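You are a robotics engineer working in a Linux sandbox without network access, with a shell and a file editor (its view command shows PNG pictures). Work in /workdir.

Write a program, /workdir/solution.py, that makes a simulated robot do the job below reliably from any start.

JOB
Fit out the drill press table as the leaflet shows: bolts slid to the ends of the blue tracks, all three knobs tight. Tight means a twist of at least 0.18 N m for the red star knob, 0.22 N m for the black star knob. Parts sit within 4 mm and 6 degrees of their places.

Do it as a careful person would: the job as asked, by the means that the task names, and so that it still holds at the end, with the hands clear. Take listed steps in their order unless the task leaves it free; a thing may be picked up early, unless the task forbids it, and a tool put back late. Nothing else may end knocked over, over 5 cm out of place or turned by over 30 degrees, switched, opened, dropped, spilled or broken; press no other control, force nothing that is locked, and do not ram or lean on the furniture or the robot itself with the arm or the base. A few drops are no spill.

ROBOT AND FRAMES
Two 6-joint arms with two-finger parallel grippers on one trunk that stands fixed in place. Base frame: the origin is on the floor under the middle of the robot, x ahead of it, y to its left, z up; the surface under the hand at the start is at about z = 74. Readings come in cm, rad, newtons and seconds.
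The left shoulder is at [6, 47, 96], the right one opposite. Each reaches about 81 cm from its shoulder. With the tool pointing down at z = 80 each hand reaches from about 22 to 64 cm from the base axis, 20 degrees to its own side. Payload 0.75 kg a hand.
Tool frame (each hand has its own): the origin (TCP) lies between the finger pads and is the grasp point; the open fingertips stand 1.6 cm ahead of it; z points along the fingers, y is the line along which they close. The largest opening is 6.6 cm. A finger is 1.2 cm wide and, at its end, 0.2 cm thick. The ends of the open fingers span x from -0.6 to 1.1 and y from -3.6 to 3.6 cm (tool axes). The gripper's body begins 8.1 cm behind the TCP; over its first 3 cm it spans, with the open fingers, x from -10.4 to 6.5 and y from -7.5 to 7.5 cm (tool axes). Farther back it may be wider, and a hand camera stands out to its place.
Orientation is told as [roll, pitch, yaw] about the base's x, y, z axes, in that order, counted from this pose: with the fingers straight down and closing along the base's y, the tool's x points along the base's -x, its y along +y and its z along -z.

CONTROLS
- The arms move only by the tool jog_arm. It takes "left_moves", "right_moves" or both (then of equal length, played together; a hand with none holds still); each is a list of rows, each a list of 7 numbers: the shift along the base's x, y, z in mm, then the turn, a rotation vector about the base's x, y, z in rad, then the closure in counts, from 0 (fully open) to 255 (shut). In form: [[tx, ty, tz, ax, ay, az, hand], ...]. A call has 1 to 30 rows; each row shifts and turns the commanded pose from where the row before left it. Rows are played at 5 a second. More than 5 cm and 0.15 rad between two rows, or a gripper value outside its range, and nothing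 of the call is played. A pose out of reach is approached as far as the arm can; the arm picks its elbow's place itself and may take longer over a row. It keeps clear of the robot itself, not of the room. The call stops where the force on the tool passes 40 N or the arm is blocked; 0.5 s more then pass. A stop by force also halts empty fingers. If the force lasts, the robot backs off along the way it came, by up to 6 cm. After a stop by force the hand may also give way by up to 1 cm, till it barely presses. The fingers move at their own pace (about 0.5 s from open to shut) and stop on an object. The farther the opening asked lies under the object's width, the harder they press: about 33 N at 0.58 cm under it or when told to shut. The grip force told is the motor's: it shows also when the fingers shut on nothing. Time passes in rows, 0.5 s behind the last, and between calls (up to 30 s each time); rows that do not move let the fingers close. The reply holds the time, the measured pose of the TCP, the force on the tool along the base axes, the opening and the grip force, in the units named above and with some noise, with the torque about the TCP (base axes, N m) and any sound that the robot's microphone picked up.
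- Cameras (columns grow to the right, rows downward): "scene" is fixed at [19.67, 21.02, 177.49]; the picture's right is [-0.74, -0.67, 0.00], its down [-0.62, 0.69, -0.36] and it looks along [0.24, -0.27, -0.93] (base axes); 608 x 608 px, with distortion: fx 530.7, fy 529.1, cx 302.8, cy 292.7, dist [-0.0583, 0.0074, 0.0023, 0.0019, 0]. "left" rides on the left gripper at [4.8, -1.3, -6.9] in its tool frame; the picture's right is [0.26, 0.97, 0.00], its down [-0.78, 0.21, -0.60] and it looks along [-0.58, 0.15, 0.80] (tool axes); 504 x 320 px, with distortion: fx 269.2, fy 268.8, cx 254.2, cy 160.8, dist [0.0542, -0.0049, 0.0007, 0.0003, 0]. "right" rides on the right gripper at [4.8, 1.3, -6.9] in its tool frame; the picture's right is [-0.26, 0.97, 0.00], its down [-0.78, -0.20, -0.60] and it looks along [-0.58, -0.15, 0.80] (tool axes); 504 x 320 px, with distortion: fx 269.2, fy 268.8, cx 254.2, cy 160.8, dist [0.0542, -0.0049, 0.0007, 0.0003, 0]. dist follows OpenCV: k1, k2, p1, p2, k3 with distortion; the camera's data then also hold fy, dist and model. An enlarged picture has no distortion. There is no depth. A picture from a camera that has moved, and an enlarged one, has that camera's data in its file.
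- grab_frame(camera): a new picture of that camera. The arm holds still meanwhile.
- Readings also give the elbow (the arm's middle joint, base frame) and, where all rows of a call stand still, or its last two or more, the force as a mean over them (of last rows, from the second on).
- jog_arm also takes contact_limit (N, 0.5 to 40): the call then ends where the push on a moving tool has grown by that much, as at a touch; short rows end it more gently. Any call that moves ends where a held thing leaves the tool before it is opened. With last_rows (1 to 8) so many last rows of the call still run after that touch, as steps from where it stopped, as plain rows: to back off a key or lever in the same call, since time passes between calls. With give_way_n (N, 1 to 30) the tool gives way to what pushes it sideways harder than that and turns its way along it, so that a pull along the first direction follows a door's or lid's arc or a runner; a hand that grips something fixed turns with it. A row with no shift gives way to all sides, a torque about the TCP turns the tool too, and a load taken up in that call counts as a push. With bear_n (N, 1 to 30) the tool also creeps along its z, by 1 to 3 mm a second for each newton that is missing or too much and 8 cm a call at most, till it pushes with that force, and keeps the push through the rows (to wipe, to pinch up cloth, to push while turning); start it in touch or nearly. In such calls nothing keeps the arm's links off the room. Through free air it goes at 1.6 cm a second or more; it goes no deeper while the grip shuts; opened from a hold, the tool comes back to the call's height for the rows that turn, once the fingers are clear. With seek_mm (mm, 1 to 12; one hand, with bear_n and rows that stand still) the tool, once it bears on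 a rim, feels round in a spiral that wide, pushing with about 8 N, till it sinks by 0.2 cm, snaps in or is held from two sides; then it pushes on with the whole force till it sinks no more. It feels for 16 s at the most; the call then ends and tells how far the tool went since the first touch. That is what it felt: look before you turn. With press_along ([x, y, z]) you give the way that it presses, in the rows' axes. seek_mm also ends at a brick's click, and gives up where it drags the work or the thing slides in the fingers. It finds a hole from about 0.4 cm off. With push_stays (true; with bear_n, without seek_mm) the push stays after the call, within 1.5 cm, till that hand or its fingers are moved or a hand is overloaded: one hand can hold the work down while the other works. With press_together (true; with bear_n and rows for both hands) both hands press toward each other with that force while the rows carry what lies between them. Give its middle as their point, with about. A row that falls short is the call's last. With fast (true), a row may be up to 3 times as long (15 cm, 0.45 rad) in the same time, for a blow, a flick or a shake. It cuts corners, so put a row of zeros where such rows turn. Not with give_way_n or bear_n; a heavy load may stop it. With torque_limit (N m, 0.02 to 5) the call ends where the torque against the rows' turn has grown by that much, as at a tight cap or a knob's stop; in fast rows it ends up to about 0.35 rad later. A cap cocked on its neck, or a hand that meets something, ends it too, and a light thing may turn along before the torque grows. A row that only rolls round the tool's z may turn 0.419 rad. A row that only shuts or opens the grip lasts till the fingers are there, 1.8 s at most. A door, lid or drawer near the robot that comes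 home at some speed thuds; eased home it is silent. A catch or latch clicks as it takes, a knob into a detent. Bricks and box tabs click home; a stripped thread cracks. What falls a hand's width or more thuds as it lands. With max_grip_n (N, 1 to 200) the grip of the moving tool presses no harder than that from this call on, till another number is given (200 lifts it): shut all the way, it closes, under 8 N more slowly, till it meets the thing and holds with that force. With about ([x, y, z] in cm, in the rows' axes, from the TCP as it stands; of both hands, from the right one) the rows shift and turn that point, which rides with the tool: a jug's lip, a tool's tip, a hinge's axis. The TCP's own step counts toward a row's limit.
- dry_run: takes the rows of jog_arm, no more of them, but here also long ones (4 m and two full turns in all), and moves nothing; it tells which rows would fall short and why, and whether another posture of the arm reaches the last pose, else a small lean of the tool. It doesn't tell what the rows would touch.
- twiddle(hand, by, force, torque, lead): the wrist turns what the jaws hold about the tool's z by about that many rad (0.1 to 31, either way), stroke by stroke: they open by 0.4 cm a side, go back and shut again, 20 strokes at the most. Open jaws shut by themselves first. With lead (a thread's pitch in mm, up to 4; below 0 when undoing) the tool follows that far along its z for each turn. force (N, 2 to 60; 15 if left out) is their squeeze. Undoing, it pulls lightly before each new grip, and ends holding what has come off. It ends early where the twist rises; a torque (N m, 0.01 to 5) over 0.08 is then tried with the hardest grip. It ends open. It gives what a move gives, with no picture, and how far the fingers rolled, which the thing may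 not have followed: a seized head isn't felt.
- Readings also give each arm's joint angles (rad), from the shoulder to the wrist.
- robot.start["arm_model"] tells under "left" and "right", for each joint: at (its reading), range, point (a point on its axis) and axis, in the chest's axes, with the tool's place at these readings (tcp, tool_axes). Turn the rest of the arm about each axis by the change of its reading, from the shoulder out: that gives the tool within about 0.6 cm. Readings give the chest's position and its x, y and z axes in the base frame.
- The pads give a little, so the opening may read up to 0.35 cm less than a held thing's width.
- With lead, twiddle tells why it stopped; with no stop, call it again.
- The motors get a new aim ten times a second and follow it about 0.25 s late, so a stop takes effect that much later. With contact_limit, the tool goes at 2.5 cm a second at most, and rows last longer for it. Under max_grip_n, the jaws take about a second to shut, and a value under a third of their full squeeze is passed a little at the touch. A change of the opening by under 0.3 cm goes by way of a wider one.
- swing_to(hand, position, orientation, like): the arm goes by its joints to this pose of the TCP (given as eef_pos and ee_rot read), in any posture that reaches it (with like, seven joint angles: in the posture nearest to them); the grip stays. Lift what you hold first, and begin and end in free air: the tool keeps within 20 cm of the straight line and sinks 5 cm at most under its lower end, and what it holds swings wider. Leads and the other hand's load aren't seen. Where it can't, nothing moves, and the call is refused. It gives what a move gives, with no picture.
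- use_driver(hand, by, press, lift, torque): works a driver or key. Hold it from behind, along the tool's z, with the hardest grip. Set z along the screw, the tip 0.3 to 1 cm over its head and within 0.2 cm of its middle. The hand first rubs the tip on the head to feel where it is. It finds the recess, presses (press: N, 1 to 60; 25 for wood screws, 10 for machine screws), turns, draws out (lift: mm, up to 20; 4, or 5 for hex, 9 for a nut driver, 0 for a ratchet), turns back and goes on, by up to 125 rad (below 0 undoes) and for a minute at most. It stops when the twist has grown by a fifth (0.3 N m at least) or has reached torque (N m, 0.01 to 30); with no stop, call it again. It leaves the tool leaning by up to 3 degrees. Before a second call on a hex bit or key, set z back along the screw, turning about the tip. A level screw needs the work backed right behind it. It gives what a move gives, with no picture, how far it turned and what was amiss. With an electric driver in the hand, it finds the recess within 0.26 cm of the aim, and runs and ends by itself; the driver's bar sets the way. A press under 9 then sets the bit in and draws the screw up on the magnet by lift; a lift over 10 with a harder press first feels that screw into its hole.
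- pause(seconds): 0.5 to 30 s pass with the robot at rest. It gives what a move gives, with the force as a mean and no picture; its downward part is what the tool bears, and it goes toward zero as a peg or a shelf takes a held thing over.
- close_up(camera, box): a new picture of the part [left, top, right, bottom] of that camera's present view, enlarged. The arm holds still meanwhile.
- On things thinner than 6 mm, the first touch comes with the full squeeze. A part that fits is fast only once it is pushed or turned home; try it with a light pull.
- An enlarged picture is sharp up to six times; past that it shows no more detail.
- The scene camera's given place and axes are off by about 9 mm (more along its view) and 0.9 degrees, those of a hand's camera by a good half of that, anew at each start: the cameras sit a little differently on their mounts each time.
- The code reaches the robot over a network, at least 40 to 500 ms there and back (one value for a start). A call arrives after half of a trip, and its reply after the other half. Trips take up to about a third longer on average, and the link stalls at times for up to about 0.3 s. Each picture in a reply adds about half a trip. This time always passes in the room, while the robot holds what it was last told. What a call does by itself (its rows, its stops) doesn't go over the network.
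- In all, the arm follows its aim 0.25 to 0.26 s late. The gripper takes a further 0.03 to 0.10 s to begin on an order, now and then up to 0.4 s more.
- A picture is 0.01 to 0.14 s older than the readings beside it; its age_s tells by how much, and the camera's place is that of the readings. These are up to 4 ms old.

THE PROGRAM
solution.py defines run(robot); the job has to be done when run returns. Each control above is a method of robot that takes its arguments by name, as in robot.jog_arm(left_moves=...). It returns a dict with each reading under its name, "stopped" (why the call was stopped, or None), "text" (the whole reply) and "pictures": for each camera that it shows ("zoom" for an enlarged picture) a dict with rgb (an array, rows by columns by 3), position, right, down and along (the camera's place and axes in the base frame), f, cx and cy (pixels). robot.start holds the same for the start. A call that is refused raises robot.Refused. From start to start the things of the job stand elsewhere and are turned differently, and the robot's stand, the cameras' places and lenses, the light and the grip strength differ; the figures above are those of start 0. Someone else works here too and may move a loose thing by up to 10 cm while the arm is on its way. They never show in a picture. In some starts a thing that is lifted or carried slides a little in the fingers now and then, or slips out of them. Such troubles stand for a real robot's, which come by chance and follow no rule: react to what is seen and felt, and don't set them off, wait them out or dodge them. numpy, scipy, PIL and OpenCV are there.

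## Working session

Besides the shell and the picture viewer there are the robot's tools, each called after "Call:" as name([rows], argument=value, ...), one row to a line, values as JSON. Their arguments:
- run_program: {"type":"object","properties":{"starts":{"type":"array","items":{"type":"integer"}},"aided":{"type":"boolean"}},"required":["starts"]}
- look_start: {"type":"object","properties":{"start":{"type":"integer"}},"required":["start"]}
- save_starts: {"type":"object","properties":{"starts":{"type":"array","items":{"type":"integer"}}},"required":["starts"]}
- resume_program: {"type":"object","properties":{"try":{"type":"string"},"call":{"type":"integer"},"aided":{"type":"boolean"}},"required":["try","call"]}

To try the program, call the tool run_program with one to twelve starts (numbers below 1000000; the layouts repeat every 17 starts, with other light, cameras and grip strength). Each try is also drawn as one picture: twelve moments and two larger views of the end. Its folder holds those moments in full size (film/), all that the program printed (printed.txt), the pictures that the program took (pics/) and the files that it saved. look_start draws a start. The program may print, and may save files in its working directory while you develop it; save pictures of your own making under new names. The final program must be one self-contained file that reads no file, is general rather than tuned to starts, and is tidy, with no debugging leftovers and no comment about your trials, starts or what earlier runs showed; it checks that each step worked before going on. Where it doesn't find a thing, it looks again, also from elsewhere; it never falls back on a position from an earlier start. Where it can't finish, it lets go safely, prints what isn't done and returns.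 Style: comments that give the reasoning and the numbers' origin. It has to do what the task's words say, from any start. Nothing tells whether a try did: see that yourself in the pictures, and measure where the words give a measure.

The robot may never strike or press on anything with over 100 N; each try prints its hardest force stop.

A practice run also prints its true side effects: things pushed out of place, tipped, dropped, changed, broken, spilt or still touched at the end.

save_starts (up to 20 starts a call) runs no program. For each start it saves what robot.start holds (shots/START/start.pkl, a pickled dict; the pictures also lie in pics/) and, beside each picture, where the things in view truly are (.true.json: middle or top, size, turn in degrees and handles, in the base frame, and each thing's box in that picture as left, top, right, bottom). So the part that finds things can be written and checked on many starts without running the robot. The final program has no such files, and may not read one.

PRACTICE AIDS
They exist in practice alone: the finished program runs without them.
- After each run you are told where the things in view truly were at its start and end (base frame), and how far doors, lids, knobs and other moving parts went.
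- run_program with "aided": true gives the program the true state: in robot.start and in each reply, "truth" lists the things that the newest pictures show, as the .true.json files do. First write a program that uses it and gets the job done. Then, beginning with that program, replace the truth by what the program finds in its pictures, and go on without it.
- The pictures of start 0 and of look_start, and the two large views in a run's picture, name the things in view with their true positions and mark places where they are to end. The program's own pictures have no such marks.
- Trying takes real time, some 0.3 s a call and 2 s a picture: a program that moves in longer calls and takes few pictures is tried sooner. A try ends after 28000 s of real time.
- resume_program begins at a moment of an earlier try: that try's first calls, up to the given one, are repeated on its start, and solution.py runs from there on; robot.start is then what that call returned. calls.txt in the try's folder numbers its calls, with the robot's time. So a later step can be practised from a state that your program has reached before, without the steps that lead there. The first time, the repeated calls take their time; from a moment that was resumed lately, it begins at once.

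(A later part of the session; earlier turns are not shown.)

```bash
cd /workdir && wc -l src/*.py && cat src/i_handle.py
```

```text
   121 src/a_base.py
   172 src/b_solid.py
   123 src/c_parts.py
   212 src/d_edges.py
   164 src/dev.py
   176 src/e_belief.py
    28 src/exp13.py
    21 src/exp14.py
    23 src/exp15.py
    65 src/exp6.py
    22 src/exp7.py
    25 src/exp8.py
    34 src/exp9.py
   328 src/f_arm.py
    87 src/g_search.py
   278 src/h_cell.py
   337 src/i_handle.py
   160 src/j_plan.py
   450 src/k_job.py
  2826 total


# ---------------------------------------------------------------- picking and placing

LEANS = np.radians([0, 10, 18, 25, 31, 36])  # a leaning tool reaches up to 12 cm farther
# A part with only one pair of faces to grip may lie where leaning gains nothing. Canted
# across those faces, the tool reaches 4 cm farther; that is good enough to fetch it closer.
CANTS = (0, 0.2, -0.2)
SEATED = np.array([0.1, 0.1, 0.03, 0.005, 0.005, 0.02])  # the play of a part in its seat
# What a held part may have done between the pads, along and about level axes with y
# through the pads: nothing, slid straight down, shifted a little, swung, and all that by far.
SLIPS = np.array([[0.012, 0.001, 0.012, 0.0003, 0.003, 0.0003],
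                  [0.02, 0.01, 0.45, 0.004, 0.01, 0.004],
                  [0.3, 0.02, 0.3, 0.008, 0.08, 0.008],
                  [0.05, 0.01, 0.05, 0.004, 0.25, 0.004],
                  [0.9, 0.06, 0.9, 0.024, 0.24, 0.024]])
# Where to aim in turn, in cm, when a part does not go in: within the fits' chamfers.
FEELERS = 0.12 * np.array([(0, 0), (0, 0), (1, 0), (-1, 0), (0, 1), (0, -1)])


class Part(Thing):
    """A thing that is handled, and the ways in which the fingers may hold it.

    The pads close over width, on the point middle, side cm to the camera's side
    of the TCP. The fingertips then reach down to the height toe. Setting the
    part down on its way counts as much as detour in strain.
    """

    def __init__(self, belief, name, shape, width, middle, toe, headings, side=0.3,
                 opening=OPENING, detour=1.0, cants=(0,)):
        self.width, self.opening, self.detour = width, opening, detour
        cant, heading, lean = np.array(list(itertools.product(cants, headings, LEANS))).T
        bite = (middle[2] - toe - (TIP_ENDS[1, 0] - side) * np.sin(lean)) / np.cos(lean)
        self.usual = np.array(middle), toe, np.array(
            [pointing(middle, h, a) @ pose(turn([c, 0, 0])) @ shift(-side, 0, b - TIP)
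             for h, a, c, b in zip(np.radians(heading), lean, cant, bite)])
        self.leaning, self.canted = lean > 0, cant != 0
        self.turns = np.array([level(0, 0, 0, a) for a in np.arange(0, 6.2, shape.period)])
        self.seat = self.entrance = None  # where it belongs, and where it is put in
        self.grip = self.origin = None  # the number of the last grip, and where that took it from
        super().__init__(belief, name, shape)

    def put(self, base, spread, parent=None):
        super().put(base, spread, parent)
        if not isinstance(parent, Arm):
            (middle, toe, grips), up = self.usual, self.higher()
            self.middle, self.toe, self.grips = middle + up * UP, toe + up, shift(z=up) @ grips

    def on_board(self):
        return isinstance(self.parent, Thing) and self.parent.shape is BOARD

    def higher(self):
        """How much higher than usual it is gripped here. Only the board leaves room below."""
        return 0 if self.on_board() else max(0, -self.usual[1] - 0.03)

    def put_back(self):
        """A part that has left the fingers is first looked for where it was taken from."""
        self.put(self.origin.local, self.resting(0.2), self.origin.host)

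    def pad(self):
        """The point of the tool that grips it."""
        return apply(inv(self.grips[self.grip]), self.middle)

    def askew(self, yaw):
        """How much of a turn counts. A star or a ring may be turned anyhow."""
        return wrap(yaw, self.shape.period) * (self.shape.period > 1.1)

    def mishap(self):
        """The spread of its pose if it has shifted or tipped as it was let go of."""
        return np.array([0.4, 0.4, 0.4, 0.1, 0.1, 0.1])

    def engaged(self):
        """Whether it is caught in its seat, and so cannot be lifted."""
        return False

    def seated(self):
        """Whether it is in its seat, with room to spare on the task's 4 mm and 6 degrees."""
        miss = self.seat.miss(self)  # a small part's tilt shows only to 2.5 mm at its rim
        return norm(miss[:3]) < 0.3 and norm(miss[3:]) < max(0.08, 0.25 / self.shape.radius)


class Knob(Part):
    def engaged(self):
        x, y, z = self.seat.miss(self)[:3]
        return np.hypot(x, y) < 0.4 and -0.5 < z < self.seat.entry


class Bolt(Part):
    def engaged(self):
        if not self.seat:
            return False
        x, y, z = self.seat.miss(self)[:3]
        return np.hypot(x, z) < 0.5 and 0.5 > y > TRACK_MOUTH - FENCE_Y - 0.5

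    def short(self):
        return -self.seat.miss(self)[1]

    def seated(self):
        """The track sets its turn, and the fence will stand it upright."""
        return norm(self.seat.miss(self)[:3]) < 0.3 and self.short() < 0.17

    def higher(self):
        """Pushed along the track by its top, it would tip and jam."""
        return -1.8 * self.engaged()

    def moves(self):
        """Its pocket holds it, and so does the fence. In the track it can only slide."""
        still, nudged = super().moves()
        if isinstance(self.parent, Fence):
            return still / 4, still
        return still, (self.resting(0.15) if self.on_board() else
                       self.resting(0.05) + (0, 3, 0, 0, 0, 0) if self.engaged() else nudged)


class Fence(Part):
    def engaged(self):
        """So near to its place, it can only be down with the bolts in its holes."""
        if not self.seat:
            return False
        x, y, z = self.seat.miss(self)[:3]
        return np.hypot(x, z) < 0.8 and -3 < y < 0.8

    def short(self):
        """How far the worse of its two bolts is from the end of its track."""
        miss = self.seat.miss(self)
        return TRACK_X * abs(miss[5]) - miss[1]

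    def seated(self):
        return self.engaged() and self.short() < 0.29

    def moves(self):
        still, nudged = super().moves()
        return (still * (0.3, 1, 1, 1, 1, 1), nudged * (0.03, 0.6, 1, 1, 1, 0.6)
                ) if self.engaged() else (still, nudged)

    def mishap(self):
        return self.moves()[1]


class Seat:
    """A place on a host, or on the bench.

    A part meets it entry cm above the place, and is clearly in trial cm further
    down. Beside the place, the host rises ground cm above the part's foot.
    """

    def __init__(self, host, local, entry=0.0, ground=0.0, trial=0.5, upright=False):
        self.host, self.local, self.upright = host, local, upright
        self.entry, self.ground, self.trial = entry, ground, trial

    def pose(self, x=0.0, y=0.0, z=0.0):
        return (self.host.pose() if self.host else np.eye(4)) @ self.local @ shift(x, y, z)

    def on_table(self):
        """Its pose in the table's axes, once its host is in place."""
        return self.host.seat.on_table() @ self.local if self.host.seat else self.local

    def miss(self, part):
        """How far a part is shifted and turned from here."""
        T = inv(self.pose()) @ part.pose()
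        return step_of(T @ level(0, 0, 0, part.askew(yaw_of(T)) - yaw_of(T)))


class Handler(Cell):
    """Picks parts up and sets them down, guided by the hand's camera."""

    def holding(self, part, places, upright=False, margin=0.7):
        """The strain of holding a part at these places: by arm, place and grip."""
        poses = places[..., None, :, :] @ part.grips
        cost = np.array([arm.chain.strain(poses, margin) for arm in self.arms])
        return np.where(part.leaning & upright, np.inf, cost + 2 * part.canted)

    def has_room(self, part, T, points):
        return self.clearance(T, part.opening, points) > 0.75

    def picking(self, part):
        """The strain of taking hold of a part, by arm and grip; endless where there is no room."""
        here, points = part.pose(), self.obstacles()
        cost = self.holding(part, here)
        if part.parent in self.arms:
            cost[:] = np.inf
            cost[self.arms.index(part.parent), part.grip] = 0
        else:
            cost[:, [not self.has_room(part, here @ grip, points) for grip in part.grips]] = np.inf
        return cost

    def choose(self, part, targets, costs):
        """The best arm, target and grip for which there is room, and their cost.

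        The costs are those of holding the part at the targets: by arm, target and grip.
        """
        total, points = costs + self.picking(part)[:, None], self.obstacles(part)
        for index in np.argsort(total, None)[:min(600, np.isfinite(total).sum())]:
            a, target, g = np.unravel_index(index, total.shape)
            T = shift(z=max(0, -part.toe)) @ targets[target] @ part.grips[g]
            if self.has_room(part, T, points):
                return self.arms[a], target, g, total.flat[index]
        return None, None, None, np.inf

    def fetch(self, part, targets, costs):
        """Pick a part up for the best of the targets. Returns the arm and the target's number."""
        for _ in range(4):
            arm, target, grip = self.choose(part, targets, costs)[:3]
            if not arm:
                raise Failed(f"no hand can take the {part.name} where it has to go")
            part.grip = grip
            if arm.held or self.grasp(arm, part):
                return arm, target
        raise Failed(f"the {part.name} could not be gripped")

    def grasp(self, arm, part):
        """Shut the fingers on a part. False if it was elsewhere, or they missed it."""
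        planned, grip, pad = part.pose(), part.grips[part.grip], part.pad()

        def stayed():
            moved = step_of(inv(planned) @ part.pose())
            return norm(moved[:3]) < 1.2 and abs(moved[5]) < 0.25

        self.travel(arm, arm.drawn_in(planned @ grip @ shift(1.5, 0, -7)))
        arm.grip(part.opening)
        self.spot(arm.picture(), part)
        if not stayed():
            return False
        # Look again with the fingertips just above it, where little is left to go wrong.
        arm.settle(shift(z=part.shape.high[2] - part.toe + 0.9) @ part.pose() @ grip, pad, 0.15)
        self.spot(arm.picture(apply(part.pose(), part.middle), 2 * part.shape.radius + 4),
                  part, close=True)
        if not stayed():
            return False
        arm.settle(part.pose() @ grip, pad, (0.14, 0.14, 0.1), 3)
        if norm(arm.miss(part.pose() @ grip, pad)[:3]) > 0.3 or not self.shut(arm, part):
            return False
        # How it sits in the fingers is measured before the lift, so that a slip will show.
        self.fit(arm.picture(apply(part.pose(), part.middle), 2 * part.shape.radius + 4), part, 0.55)
        return True

    @staticmethod
    def shut(arm, part):
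        """If the fingers meet the part, it rides in the hand from now on, squared up by the pads."""
        arm.grip(0)
        if not -0.5 < arm.gap - part.width < 0.5:
            arm.grip(part.opening)
            return False
        seen, grip = inv(arm.pose()) @ part.pose(), part.grips[part.grip]
        held = pose(turn([0, turn_of((seen @ grip)[:3, :3])[1], 0]) @ grip[:3, :3].T)
        held[:3, 3] = apply(seen, part.middle) * (1, 0, 1) - held[:3, :3] @ part.middle
        arm.held, part.origin = part, Seat(part.parent, part.local())
        part.put(held, np.zeros(6), arm)
        part.loosen([0.1, 0.04, 0.05, 0.015 + 0.1 * part.canted[part.grip], 0.02, 0.03],
                    arm.pose() @ shift(*part.pad()))
        return True

    def watch(self, arm, seat, size=None):
        """Look at the held part and at its seat, since either may have moved."""
        part = arm.held
        picture = arm.picture(apply(part.pose(), part.shape.high[2] / 3 * UP) if size else None, size)
        pads = level(*apply(arm.pose(), part.pad()), np.arctan2(*arm.pose()[:2, 1] * (-1, 1)))
        if (not self.fit(picture, part, part.least, SLIPS, pads, moved=0.55)
                and seat in (part.seat, part.entrance)):  # it can be set aside without that
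            raise Failed(f"the {part.name} is not to be made out in the hand")
        if seat.host:
            self.spot(picture, seat.host, close=bool(size), needed=False)

    def aim(self, arm, seat, lift):
        """Of the part's turns that look alike, the one that is held best above its seat."""
        poses = seat.pose(z=lift) @ arm.held.turns @ inv(arm.held.local())
        costs = arm.chain.strain(poses)
        if np.isinf(costs.min()):
            raise Failed(f"the hand does not reach the {arm.held.name}'s place")
        return arm.held.turns[costs.argmin()]

    def lower(self, arm, seat):
        """Guide the held part into its seat, down to where it is to be let go."""
        part, size = arm.held, 2 * arm.held.shape.radius + 4
        facing = self.aim(arm, seat, seat.entry)

        def goal(height, aside=(0, 0)):
            return seat.pose(*aside, height) @ facing @ inv(part.local())

        def below(height, within=np.inf):
            self.watch(arm, seat, size)
            miss = seat.miss(part)
            return miss[2] < height and norm(miss[:2]) < within

        self.travel(arm, arm.drawn_in(goal(seat.entry + 4)))
        self.watch(arm, seat)
        for aside in FEELERS:
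            arm.settle(goal(seat.entry + 0.7, aside), part.local()[:3, 3])
            self.watch(arm, seat, size)
            # A knob stops on its thread, all else before the fingertips touch down.
            toe = apply(inv(part.local()), TIP_ENDS)[:, 2].min()
            end = seat.entry - 0.1 if seat.upright else max(0, seat.ground + 0.07 - toe)
            depth = min(seat.entry - end + 0.1, seat.trial)
            arm.glide(goal(seat.entry, aside), part.local()[:3, 3], depth)
            if not seat.entry or seat.upright:  # 2 mm off, a knob skates on its thread's end
                if below(end + 0.35, 0.2 if seat.entry else np.inf):
                    return
            elif below(seat.entry - max(depth - 0.3, 0.17)):
                if depth < seat.trial:
                    return
                arm.proceed(goal(end - 0.1, aside))
                if below(end + 0.4):
                    return
        raise Failed(f"the {part.name} does not go into its place")

    @staticmethod
    def release(arm, seat, spread, gap):
        """Open the fingers; the part should now lie in this seat."""
        part = arm.held
        arm.held, part.doubted = None, True
        yaw = yaw_of(inv(seat.pose()) @ part.pose())
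        part.put(seat.local @ level(0, 0, 0, yaw - part.askew(yaw)), spread, seat.host)
        arm.grip(gap)

    def let_go(self, arm, seat, spread=SEATED):
        # Fingertips that reach below a part may touch its seat, and would drag that along.
        below = arm.held.toe < 0
        if not below:
            arm.relax()
        self.release(arm, seat, spread, arm.held.width + (0.7 if below else 1.6))
        arm.follow(arm.line(shift(z=4) @ arm.pose()), 1.5)
        arm.grip(OPENING)

    def inspect(self, arm, part):
        """Measure where a part has come to lie, in a close-up with it just above the fingertips."""
        middle = apply(part.pose(), part.shape.high[2] / 2 * UP)
        x, _, z = apply(inv(arm.pose()), middle)
        far = max(z + 1.5, part.shape.radius + 4)
        arm.follow(arm.line(arm.drawn_in(arm.pose() @ shift(x + 0.36 * far - 2.3, 0, z - far))))
        if part.parent:  # only a wide picture tells whether the table has been pushed along
            self.table.loosen(self.table.resting(0.2))
            self.spot(arm.picture(), part.parent, needed=False)
        picture = arm.picture(middle, 2 * part.shape.radius + 6)
        for support in part.supports()[::-1] or [self.table]:
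            self.fit(picture, support, 0.55)
        if not self.fit(picture, part, 0.5, (np.zeros(6), part.mishap()), moved=0.6):
            raise Lost(part)
```

```bash
cd /workdir && cat src/k_job.py
```

```text
# ---------------------------------------------------------------- the job

WRIST = 2.62  # strokes of five sixths of a turn, within the last joint's range of 3.05
TIGHT = 0.4  # N m as read: the task's 0.22, the wrist's friction of up to 0.1, and some to spare


class Job(Planner):
    """The leaflet's steps."""

    def __init__(self, robot):
        super().__init__(robot)
        add, around = self.add, range(0, 360, 15)
        # The table is gripped by the strip between its pocket and its front edge.
        strip = POCKET_Y - POCKET_WIDTH / 2 - TRACK_MOUTH
        self.table = add(Part, "table", TABLE, strip, (0, TRACK_MOUTH + strip / 2, 2.0), 1.55,
                         (0, 180))
        self.board = add(Thing, "hardware board", BOARD)
        self.fence = add(Fence, "fence", FENCE, 4.0, (0, 0, 2.6), 1.6, (0, 180), detour=2.0,
                         cants=CANTS)
        self.insert = add(Part, "insert", INSERT, 5.6, (0, 0, 1.1), 0.55, (0, 90, 180, 270))
        self.block = add(Part, "stop block", STOP_BLOCK, 3.6, (0, 0, 3.35), 2.5, (90, 270),
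                         cants=CANTS)
        # A knob is held in two opposite hollows, on the axis that the wrist turns about.
        self.knobs = [add(Knob, name, shape, width, (0, 0, 1.55), 0.75, range(0, 360, 60), side=0)
                      for name, shape, width in [("black knob", BLACK_KNOB, 3.55)] * 2
                      + [("red knob", RED_KNOB, 2.65)]]
        self.bolts = [add(Bolt, "bolt", BOLT, 0.79, (0, 0, 4.6), 3.6, around, opening=2.8,
                          detour=3.0) for _ in range(2)]
        # A washer overhangs its rib on two sides; there the fingers get past it.
        self.washers = [add(Part, "washer", WASHER, 2.4, (0, 0, WASHER_TOP / 2), -0.42,
                            (60, 90, 120, 240, 270, 300), side=0.5, opening=3.8, detour=3.0)
                        for _ in range(2)]
        self.leaflet = add(Leaflet, "leaflet", LEAFLET)
        self.leaflet.convincing = 0.9  # its print is not modelled
        self.parts = [*self.bolts, self.insert, self.fence, *self.washers, *self.knobs[:2],
                      self.block, self.knobs[2]]
        self.undone = list(self.parts)
        for parts, places, z in ((self.bolts, BOLT_PLACES, BOLT_SEAT),
                                 (self.washers, WASHER_PLACES, RIB_TOP)):
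            for part, x in zip(parts, places):
                part.put(shift(x, 0, z), part.resting(0.1) * (1, 1, 1, 1, 1, 0.5), self.board)
        self.prior = self.belief.P.copy()

    def assign_seats(self):
        """Of two like parts, the one that lies farther left goes to the track farther left."""
        def leftward(parts):
            return sorted(parts, key=lambda part: part.pose()[1, 3])

        table, fence = self.table, self.fence
        tracks = np.array([-TRACK_X, TRACK_X]) * (1 if table.pose()[1, 0] > 0 else -1)
        fence_top = TABLE_TOP + FENCE_TOP - CHANNEL_FLOOR  # above a bolt's foot
        free = BOLT_LENGTH - fence_top  # of a bolt, above the fence
        for x, bolt, washer, knob in zip(tracks, leftward(self.bolts), leftward(self.washers),
                                         leftward(self.knobs[:2])):
            bolt.seat = Seat(table, shift(x, FENCE_Y, CHANNEL_FLOOR))
            bolt.entrance = Seat(table, shift(x, TRACK_MOUTH - HEAD_LENGTH / 2 - 0.3,
                                              (CHANNEL_FLOOR + CHANNEL_ROOF - HEAD_HEIGHT) / 2))
            washer.seat = Seat(bolt, shift(z=fence_top), free)
            knob.seat = Seat(bolt, shift(z=fence_top + WASHER_TOP), free - WASHER_TOP, upright=True)
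        depth = TABLE_TOP - POCKET_FLOOR
        self.insert.seat = Seat(table, shift(0, POCKET_Y, POCKET_FLOOR), depth, depth)
        fence.seat = Seat(table, shift(0, FENCE_Y, TABLE_TOP), FENCE_TOP + free)
        # The block's legs meet the fence first, and its bore the stud 0.6 cm later.
        self.block.seat = Seat(fence, shift(STUD_X, 0, FENCE_TOP - BLOCK_ROOF), BLOCK_ROOF,
                               BLOCK_ROOF, trial=1.15)
        block_top = FENCE_TOP + BLOCK_TOP - BLOCK_ROOF
        self.knobs[2].seat = Seat(fence, shift(STUD_X, 0, block_top), STUD_TOP - block_top,
                                  upright=True)

    # ---- getting ready

    def survey(self):
        """Find everything. Seeing the same things from the hands calibrates the arms."""
        # One thing mistaken bends all calibrations, so each try starts from nothing.
        self.belief.x, self.belief.P = np.zeros(len(self.prior)), self.prior.copy()
        loose = [thing for thing in self.things if not thing.parent and thing is not self.leaflet]
        for thing in loose:
            thing.known = False
        for arm in self.arms:
            self.park(arm)
        for arm in self.arms:
            if not any(self.calibrate(arm) for _ in range(3)):
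                raise Failed(f"the {arm.side} camera does not show its fingers")
        self.find([self.leaflet], needed=False)
        self.find(loose)
        for arm in self.arms:
            own = min((self.fence, self.board),
                      key=lambda thing: norm(thing.pose()[:3, 3] - arm.chain.shoulder))
            for thing in (self.table, own):
                self.hover(arm, thing)
                picture = arm.picture()
                if self.fit(picture, thing, 0.5, (*thing.moves(), thing.resting(2))) is False:
                    raise Lost(thing)
                self.gauge(picture)
        self.assign_seats()

    def place_table(self):
        """Slide the table to where the hands reach its seats, after clearing the way."""
        for _ in range(8):
            way, blocking = self.route()
            if not blocking and not way.any():
                return
            for part in blocking:
                self.set_aside(part, *self.detours(part, way))
            if not blocking:
                self.pull(way)
        raise Failed("the table does not get to its place")

    def pull(self, way):
        """Slide the table along its way, as far as one hand reaches."""
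        table = self.table
        places = spread_over(table.pose(), way)
        worst = np.maximum.accumulate(self.holding(table, places), 1)
        if np.isinf(worst[:, :3].min((0, 2))).any():
            return self.hook(way[:7][-1])
        arm, last = self.fetch(table, places, worst - 0.3 * np.arange(len(way))[:, None])
        if norm(step_of(inv(places[0]) @ table.pose())[:3]) < 1.5:
            poses = spread_over(arm.pose(), way[:last + 1])
            if arm.follow([arm.joints_for(T) for T in poses], 1.5):
                lag = (poses[-1] - arm.pose())[:3, 3]  # the table's drag holds the hand back
                arm.proceed(shift(*lag[:2]) @ poses[-1], 1.5)
        T = table.pose()
        self.let_go(arm, Seat(None, level(*T[:2, 3], BENCH, yaw_of(T))), table.resting(0.7))
        self.hover(arm, table)
        self.spot(arm.picture(), table)

    def hook(self, by):
        """Drag the table with shut fingers in its pocket, when its front strip is out of reach."""
        table = self.table
        arm = self.nearest(table)
        self.hover(arm, table)
        self.spot(arm.picture(), table)
        place = apply(table.pose(), (0, POCKET_Y, POCKET_FLOOR + 0.3))
        poses = np.array([pointing(place, arm.bearing(place), lean) @ shift(*-TIP_ENDS.mean(0))
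                          for lean in LEANS])
        strain = arm.chain.strain(poses)
        if np.isinf(strain.min()):
            raise Failed("the table is out of reach")
        T = poses[strain.argmin()]
        arm.grip(0)
        self.travel(arm, shift(z=3) @ T)
        arm.settle(T, TIP * UP, 0.2)
        table.put(shift(*by) @ table.pose(), table.resting(1.5))
        arm.proceed(shift(*by + 2.3 * unit(by)) @ T, 1.5)  # the fingers start 2.3 cm from the wall
        arm.relax()
        arm.follow(arm.line(shift(z=4) @ arm.pose()), 1.5)
        arm.grip(OPENING)
        self.relocate(table)

    def set_aside(self, part, spots, costs):
        """Set a part down on the best of these spots."""
        table = self.table.pose()
        arm, k = self.fetch(part, shift(z=0.6) @ spots, costs)
        seat = (Seat(self.table, inv(table) @ spots[k]) if spots[k, 2, 3] > BENCH + 1
                else Seat(None, spots[k]))
        self.lower(arm, seat)
        self.let_go(arm, seat, part.resting(0.25))
        self.inspect(arm, part)

    def bring(self, part):
        """Get a part into a hand that can take it to its seat, if need be by a detour."""
        seat = part.entrance or part.seat
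        for detours_made in range(3):
            targets = seat.pose(z=seat.entry + 0.5) @ part.turns
            seating = self.seating(part, self.table.pose()[None])[:, 0]
            direct = self.choose(part, targets, seating)[3] - part.detour - 2 * detours_made
            if direct < 0:
                break
            spots, costs = self.detours(part, np.zeros((1, 3)))
            if direct <= self.choose(part, shift(z=0.6) @ spots, costs)[3]:
                break
            self.set_aside(part, spots, costs)
        return self.fetch(part, targets, seating)[0]

    # ---- the steps

    def feed(self, bolt):
        """Bring a bolt's head into the mouth of its track, and slide it on.

        The head has only 1 mm of play up and down. But its nose fits 3.5 mm deep
        between the lips. So it comes down through them at a slant, which leaves
        3 mm of play, lands on the channel's floor, and goes on from that height.
        """
        arm, seat = self.bring(bolt), bolt.entrance
        facing = self.aim(arm, seat, 0)

        def goal(forward, up):
            return seat.pose(0, forward, up) @ facing @ inv(bolt.local())

        def enters(T, least, tilt):
            """Go on to T. Whether the head has then come so far in, upright and under the lips."""
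            arm.proceed(T, 0.5)
            with contextlib.suppress(Failed):
                self.watch(arm, seat, 8)
                miss = seat.miss(bolt)
                return miss[1] > least and abs(miss[2]) < 0.35 and norm(miss[3:5]) < tilt

        mouth = seat.pose(y=HEAD_LENGTH / 2 + 1.5)[:3, 3]
        self.travel(arm, arm.drawn_in(goal(next(
            (y for y in (-0.7, 2, 4, 6) if arm.sees(goal(y, 4), mouth)), 9), 4)))
        self.watch(arm, seat)
        slant, foot = 0.6, bolt.local()[:3, 3]
        back = UP - slant * self.table.pose()[:3, 1]
        # The nose is at the mouth at 0.3 forward, and the floor at -0.1 up.
        for landing, press in ((0.68, 0.1), (0.68, 0), (0.55, 0.2), (0.85, -0.1), (0.68, 0.1)):
            arm.settle(goal(landing - 1.3 * slant, 1.2), foot, 0.1, back=back)
            self.watch(arm, seat, 8)
            depth = -0.4  # this presses on the floor with 2 N
            arm.glide(goal(landing, -0.1), foot, -0.1 - depth, back)
            if seat.miss(bolt)[2] > 0.08:  # the arm lags, or the head lies on the lips
                depth -= min(seat.miss(bolt)[2] + 0.1, 0.4)
                arm.proceed(goal(landing + 0.2, depth), 0.3)
            landed = seat.miss(bolt)[2]
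            if abs(landed + 0.1) < 0.25:
                # A shoulder that turns back takes the push off by its friction. One that
                # goes on sinking does not, and the nose would stick and swing the bolt round.
                if arm.joints_for(goal(1.9, landed))[1] > arm.q[1]:
                    arm.relax()
                    depth = landed - press
                deep = goal(3.5, depth)
                if enters(goal(1.9, depth), 1.1, 0.1) and enters(deep, 2.4, 0.17):
                    return self.slide(arm, deep)
            arm.follow(arm.line(arm.drawn_in(goal(-0.5, max(0, seat.miss(bolt)[2])))), 1.0)
        raise Failed("the bolt does not go into its track")

    def slide(self, arm, T):
        """Slide the held part along the tracks till the hand is at T, and let it stand there."""
        part = arm.held
        arm.proceed(T)
        short = min(part.seat.miss(part)[1], 0)
        self.let_go(arm, Seat(self.table, part.seat.local @ shift(y=short)),
                    SEATED * ((0.5, 3, 1, 3, 3, 3) if part.entrance else (0.5, 1, 1, 0.2, 0.2, 0.5)))
        self.inspect(arm, part)

    def push_home(self, part):
        """Slide a bolt, or the fence with both bolts, to the end of the tracks."""
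        for pushes in range(4):
            if not part.engaged() or part.seated() and (pushes or part.short() < 0.2):
                return
            along = self.table.pose()[:3, 1]
            places = spread_over(part.pose(), np.outer(
                np.linspace(0, -part.seat.miss(part)[1], 8), along))
            worst = np.maximum.accumulate(self.holding(part, places), 1)
            arm, last = self.fetch(part, places, worst - 0.5 * np.arange(8)[:, None])
            # Aiming 0.6 cm too far presses it home with 3 N, less than slides the table.
            left = (0.6 - part.seat.miss(part)[1]) * last / 7
            self.slide(arm, shift(*left * along + 0.08 * UP) @ arm.pose())

    def fit_bolt(self, bolt):
        if not bolt.engaged():
            self.feed(bolt)
        self.push_home(bolt)

    def fit_plain(self, part):
        if part.parent in self.arms or not (part.seated() or part.engaged()):
            arm = self.bring(part)
            self.lower(arm, part.seat)
            self.let_go(arm, part.seat)
            self.inspect(arm, part)

    def fit_fence(self, fence):
        self.fit_plain(fence)
        if fence.engaged():
            for bolt in self.bolts:  # from now on they go where the fence goes
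                bolt.put(inv(fence.seat.local) @ bolt.seat.local, SEATED * (0.5, 0.5, 1, 1, 1, 1),
                         fence)
            self.push_home(fence)

    @staticmethod
    def stroke(arm, push):
        """Turn the held knob on, to the wrist's end or till it resists. True once it is tight."""
        goal = arm.joints_for(shift(*push - 0.1 * UP) @ arm.pose())  # it sinks by the pitch
        goal[5] = WRIST
        for _ in range(4):
            if arm.q[5] > WRIST or arm.follow([goal], torque_limit=0.12) and arm.twist() < 0.15:
                break
            # The twist then grows by 1 N m to the radian, and reads up to 0.05 N m off.
            twists = [0.0, 0.0]
            while (arm.q[5] < WRIST + 0.3 and len(twists) < 40
                   and (len(twists) < 7 or max(twists[-2:]) > 0.12)):
                arm.roll(0.04 if twists[-1] < 0.28 else 0.02)
                twists.append(arm.twist())
                # A twist that levels off just short of it means a weak grip slipping round.
                if np.mean(twists[-3:]) > TIGHT or sum(twists[-12:]) / 12 > 0.8 * TIGHT:
                    return True
        return False

    def regrip(self, arm):
        """Let the knob stand on its thread, turn the wrist back above it, and take it again."""
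        knob, seat = arm.held, arm.held.seat
        height = np.clip(seat.miss(knob)[2], 0, seat.entry)
        arm.relax()
        self.release(arm, Seat(seat.host, seat.local @ shift(z=height)),
                     SEATED * (1, 1, 5, 2, 2, 3), OPENING)
        arm.follow(arm.line(shift(z=1.6) @ arm.pose()), 1.5)
        arm.roll(-np.round((arm.q[5] + WRIST) / knob.shape.period) * knob.shape.period)
        picture = arm.picture()
        self.spot(picture, seat.host, needed=False)
        if not self.fit(picture, knob, 0.3, np.outer((0, 1), [0.3, 0.3, 0.3, 0.05, 0.05, 0.2]),
                        moved=0.55):
            raise Lost(knob)
        knob.grip = min(np.flatnonzero(~knob.leaning), key=lambda grip: norm(
            arm.miss(knob.pose() @ knob.grips[grip], knob.pad())[3:]))
        arm.settle(knob.pose() @ knob.grips[knob.grip], knob.pad(), (0.1, 0.1, 0.2), 3)
        if not self.shut(arm, knob):
            raise Lost(knob)

    def caught(self, arm):
        """Whether the held knob stays down on its thread under a light pull."""
        knob, seat, down = arm.held, arm.held.seat, arm.pose()
        arm.follow(arm.line(shift(z=0.8) @ down), 0.5)
        # The table may rise with it. That counts as the hand's error, and is forgotten again.
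        before = self.state(knob)
        arm.loosen([0.15, 0.15, 0.3, 0.01, 0.01, 0.003])
        with contextlib.suppress(Failed):  # then the readings alone have to tell
            self.watch(arm, seat, 2 * knob.shape.radius + 8)
        miss = seat.miss(knob)
        self.restore(knob, before)
        if miss[2] > seat.entry + 0.3 or norm(miss[:2]) > 0.38:  # a bolt has 2 mm of play
            return False
        arm.follow(arm.line(down), 0.5)
        return True

    def start_thread(self, knob):
        arm = self.bring(knob)
        for _ in range(4):
            self.lower(arm, knob.seat)
            self.stroke(arm, -0.2 * UP)
            if self.caught(arm):
                return arm
        raise Failed(f"the {knob.name} does not catch its thread")

    def take_hold(self, knob):
        """Grip a knob that is on its thread."""
        here = knob.pose()[None]
        return self.fetch(knob, here, self.holding(knob, here, upright=True))[0]

    def fit_knob(self, knob):
        # The first knob fixes the fence for good. Till then, any stroke may slide it back.
        fence, first = self.fence, knob is self.knobs[0]
        if first and knob.parent not in self.arms:
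            self.push_home(fence)
        arm = self.take_hold(knob) if knob.engaged() else self.start_thread(knob)
        for _ in range(20):  # twice as many strokes as the thread is long
            if arm.q[5] > WRIST - 0.5:
                self.regrip(arm)
            if first and not fence.seated():
                raise Failed("the fence has slid back")
            if self.stroke(arm, 0.3 * first * self.table.pose()[:3, 1]):  # 1.5 N, homeward
                break
        else:
            raise Failed(f"the {knob.name} does not get tight")
        self.let_go(arm, knob.seat, SEATED * (1, 1, 1, 1, 1, 20))
        self.inspect(arm, knob)
        if first and not fence.seated():
            self.take_hold(knob).roll(-1.5)
            raise Failed("the fence was clamped out of place, and is loose again")

    def fit_part(self, part):
        steps = {Bolt: self.fit_bolt, Fence: self.fit_fence, Knob: self.fit_knob}
        steps.get(type(part), self.fit_plain)(part)
        if not part.seated():
            raise Failed(f"the {part.name} does not sit in its place")
        self.undone.remove(part)

    # ---- when a step fails

    def relocate(self, thing):
        """Find a thing again: where it was thought to be, in its seat, or anywhere."""
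        before, places = thing.pose(), [Seat(thing.parent, thing.local())]
        if self.recognise(thing):
            if norm((thing.pose() - before)[:3, 3]) < 0.7:
                thing.least -= 0.08  # it was there all along, and may merely show badly
            return
        if thing.parent:  # what it lies on may have been taken for being where it is not
            self.find(thing.supports()[-1:])
        if isinstance(thing, Part) and thing.origin and thing.seat:
            places.append(thing.seat)
        for place in places[not thing.parent:]:
            thing.put(place.local, thing.resting(0.15), place.host)
            if self.recognise(thing):
                return
        thing.put(places[0].local, thing.resting(0.15), places[0].host)
        self.find([thing])
        if norm((thing.pose() - before)[:3, 3]) < 0.7:
            thing.least -= 0.08

    def recover(self):
        """Let go of what cannot be lifted, and find again whatever is in doubt."""
        self.free_hands()
        for thing in self.things:
            if thing.doubted and thing.parent not in self.arms:
                self.relocate(thing)

    def free_hands(self):
        for arm in self.arms:
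            part = arm.held
            if not part:
                arm.grip(OPENING)
            elif part is self.table or part.engaged():
                host = part.seat and part.seat.host
                self.let_go(arm, Seat(host, inv(host.pose()) @ part.pose() if host
                                      else part.pose()), part.resting(0.3))

    def set_all_aside(self):
        for arm in self.arms:
            if arm.held:
                self.set_aside(arm.held, *self.detours(arm.held, np.zeros((1, 3))))

    def attempt(self, step, *details):
        """Do a step, with up to seven more tries. Every third one begins with a new grip."""
        for failures in range(8):
            try:
                if failures:
                    self.recover()
                if failures in (3, 6):
                    self.set_all_aside()
                return step(*details)
            except Failed as trouble:
                if failures == 7:
                    raise
                print(f"Trying again: {trouble}.")

    def do(self):
        self.attempt(self.survey)
        self.attempt(self.place_table)
        for part in self.parts:
            self.attempt(self.fit_part, part)

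    def withdraw(self):
        """Set down whatever a hand still holds, and fold both arms."""
        with contextlib.suppress(Failed, self.robot.Refused):
            self.free_hands()
            self.set_all_aside()
        for arm in self.arms:
            with contextlib.suppress(Failed, self.robot.Refused):
                self.park(arm)


def run(robot):
    job = Job(robot)
    try:
        job.do()
    except (Failed, robot.Refused) as trouble:
        print(f"Giving up: {trouble}.")
    job.withdraw()
    print("Not done: " + ", ".join(part.name for part in job.undone) if job.undone
          else "All parts are in place and the knobs are tight.")
```

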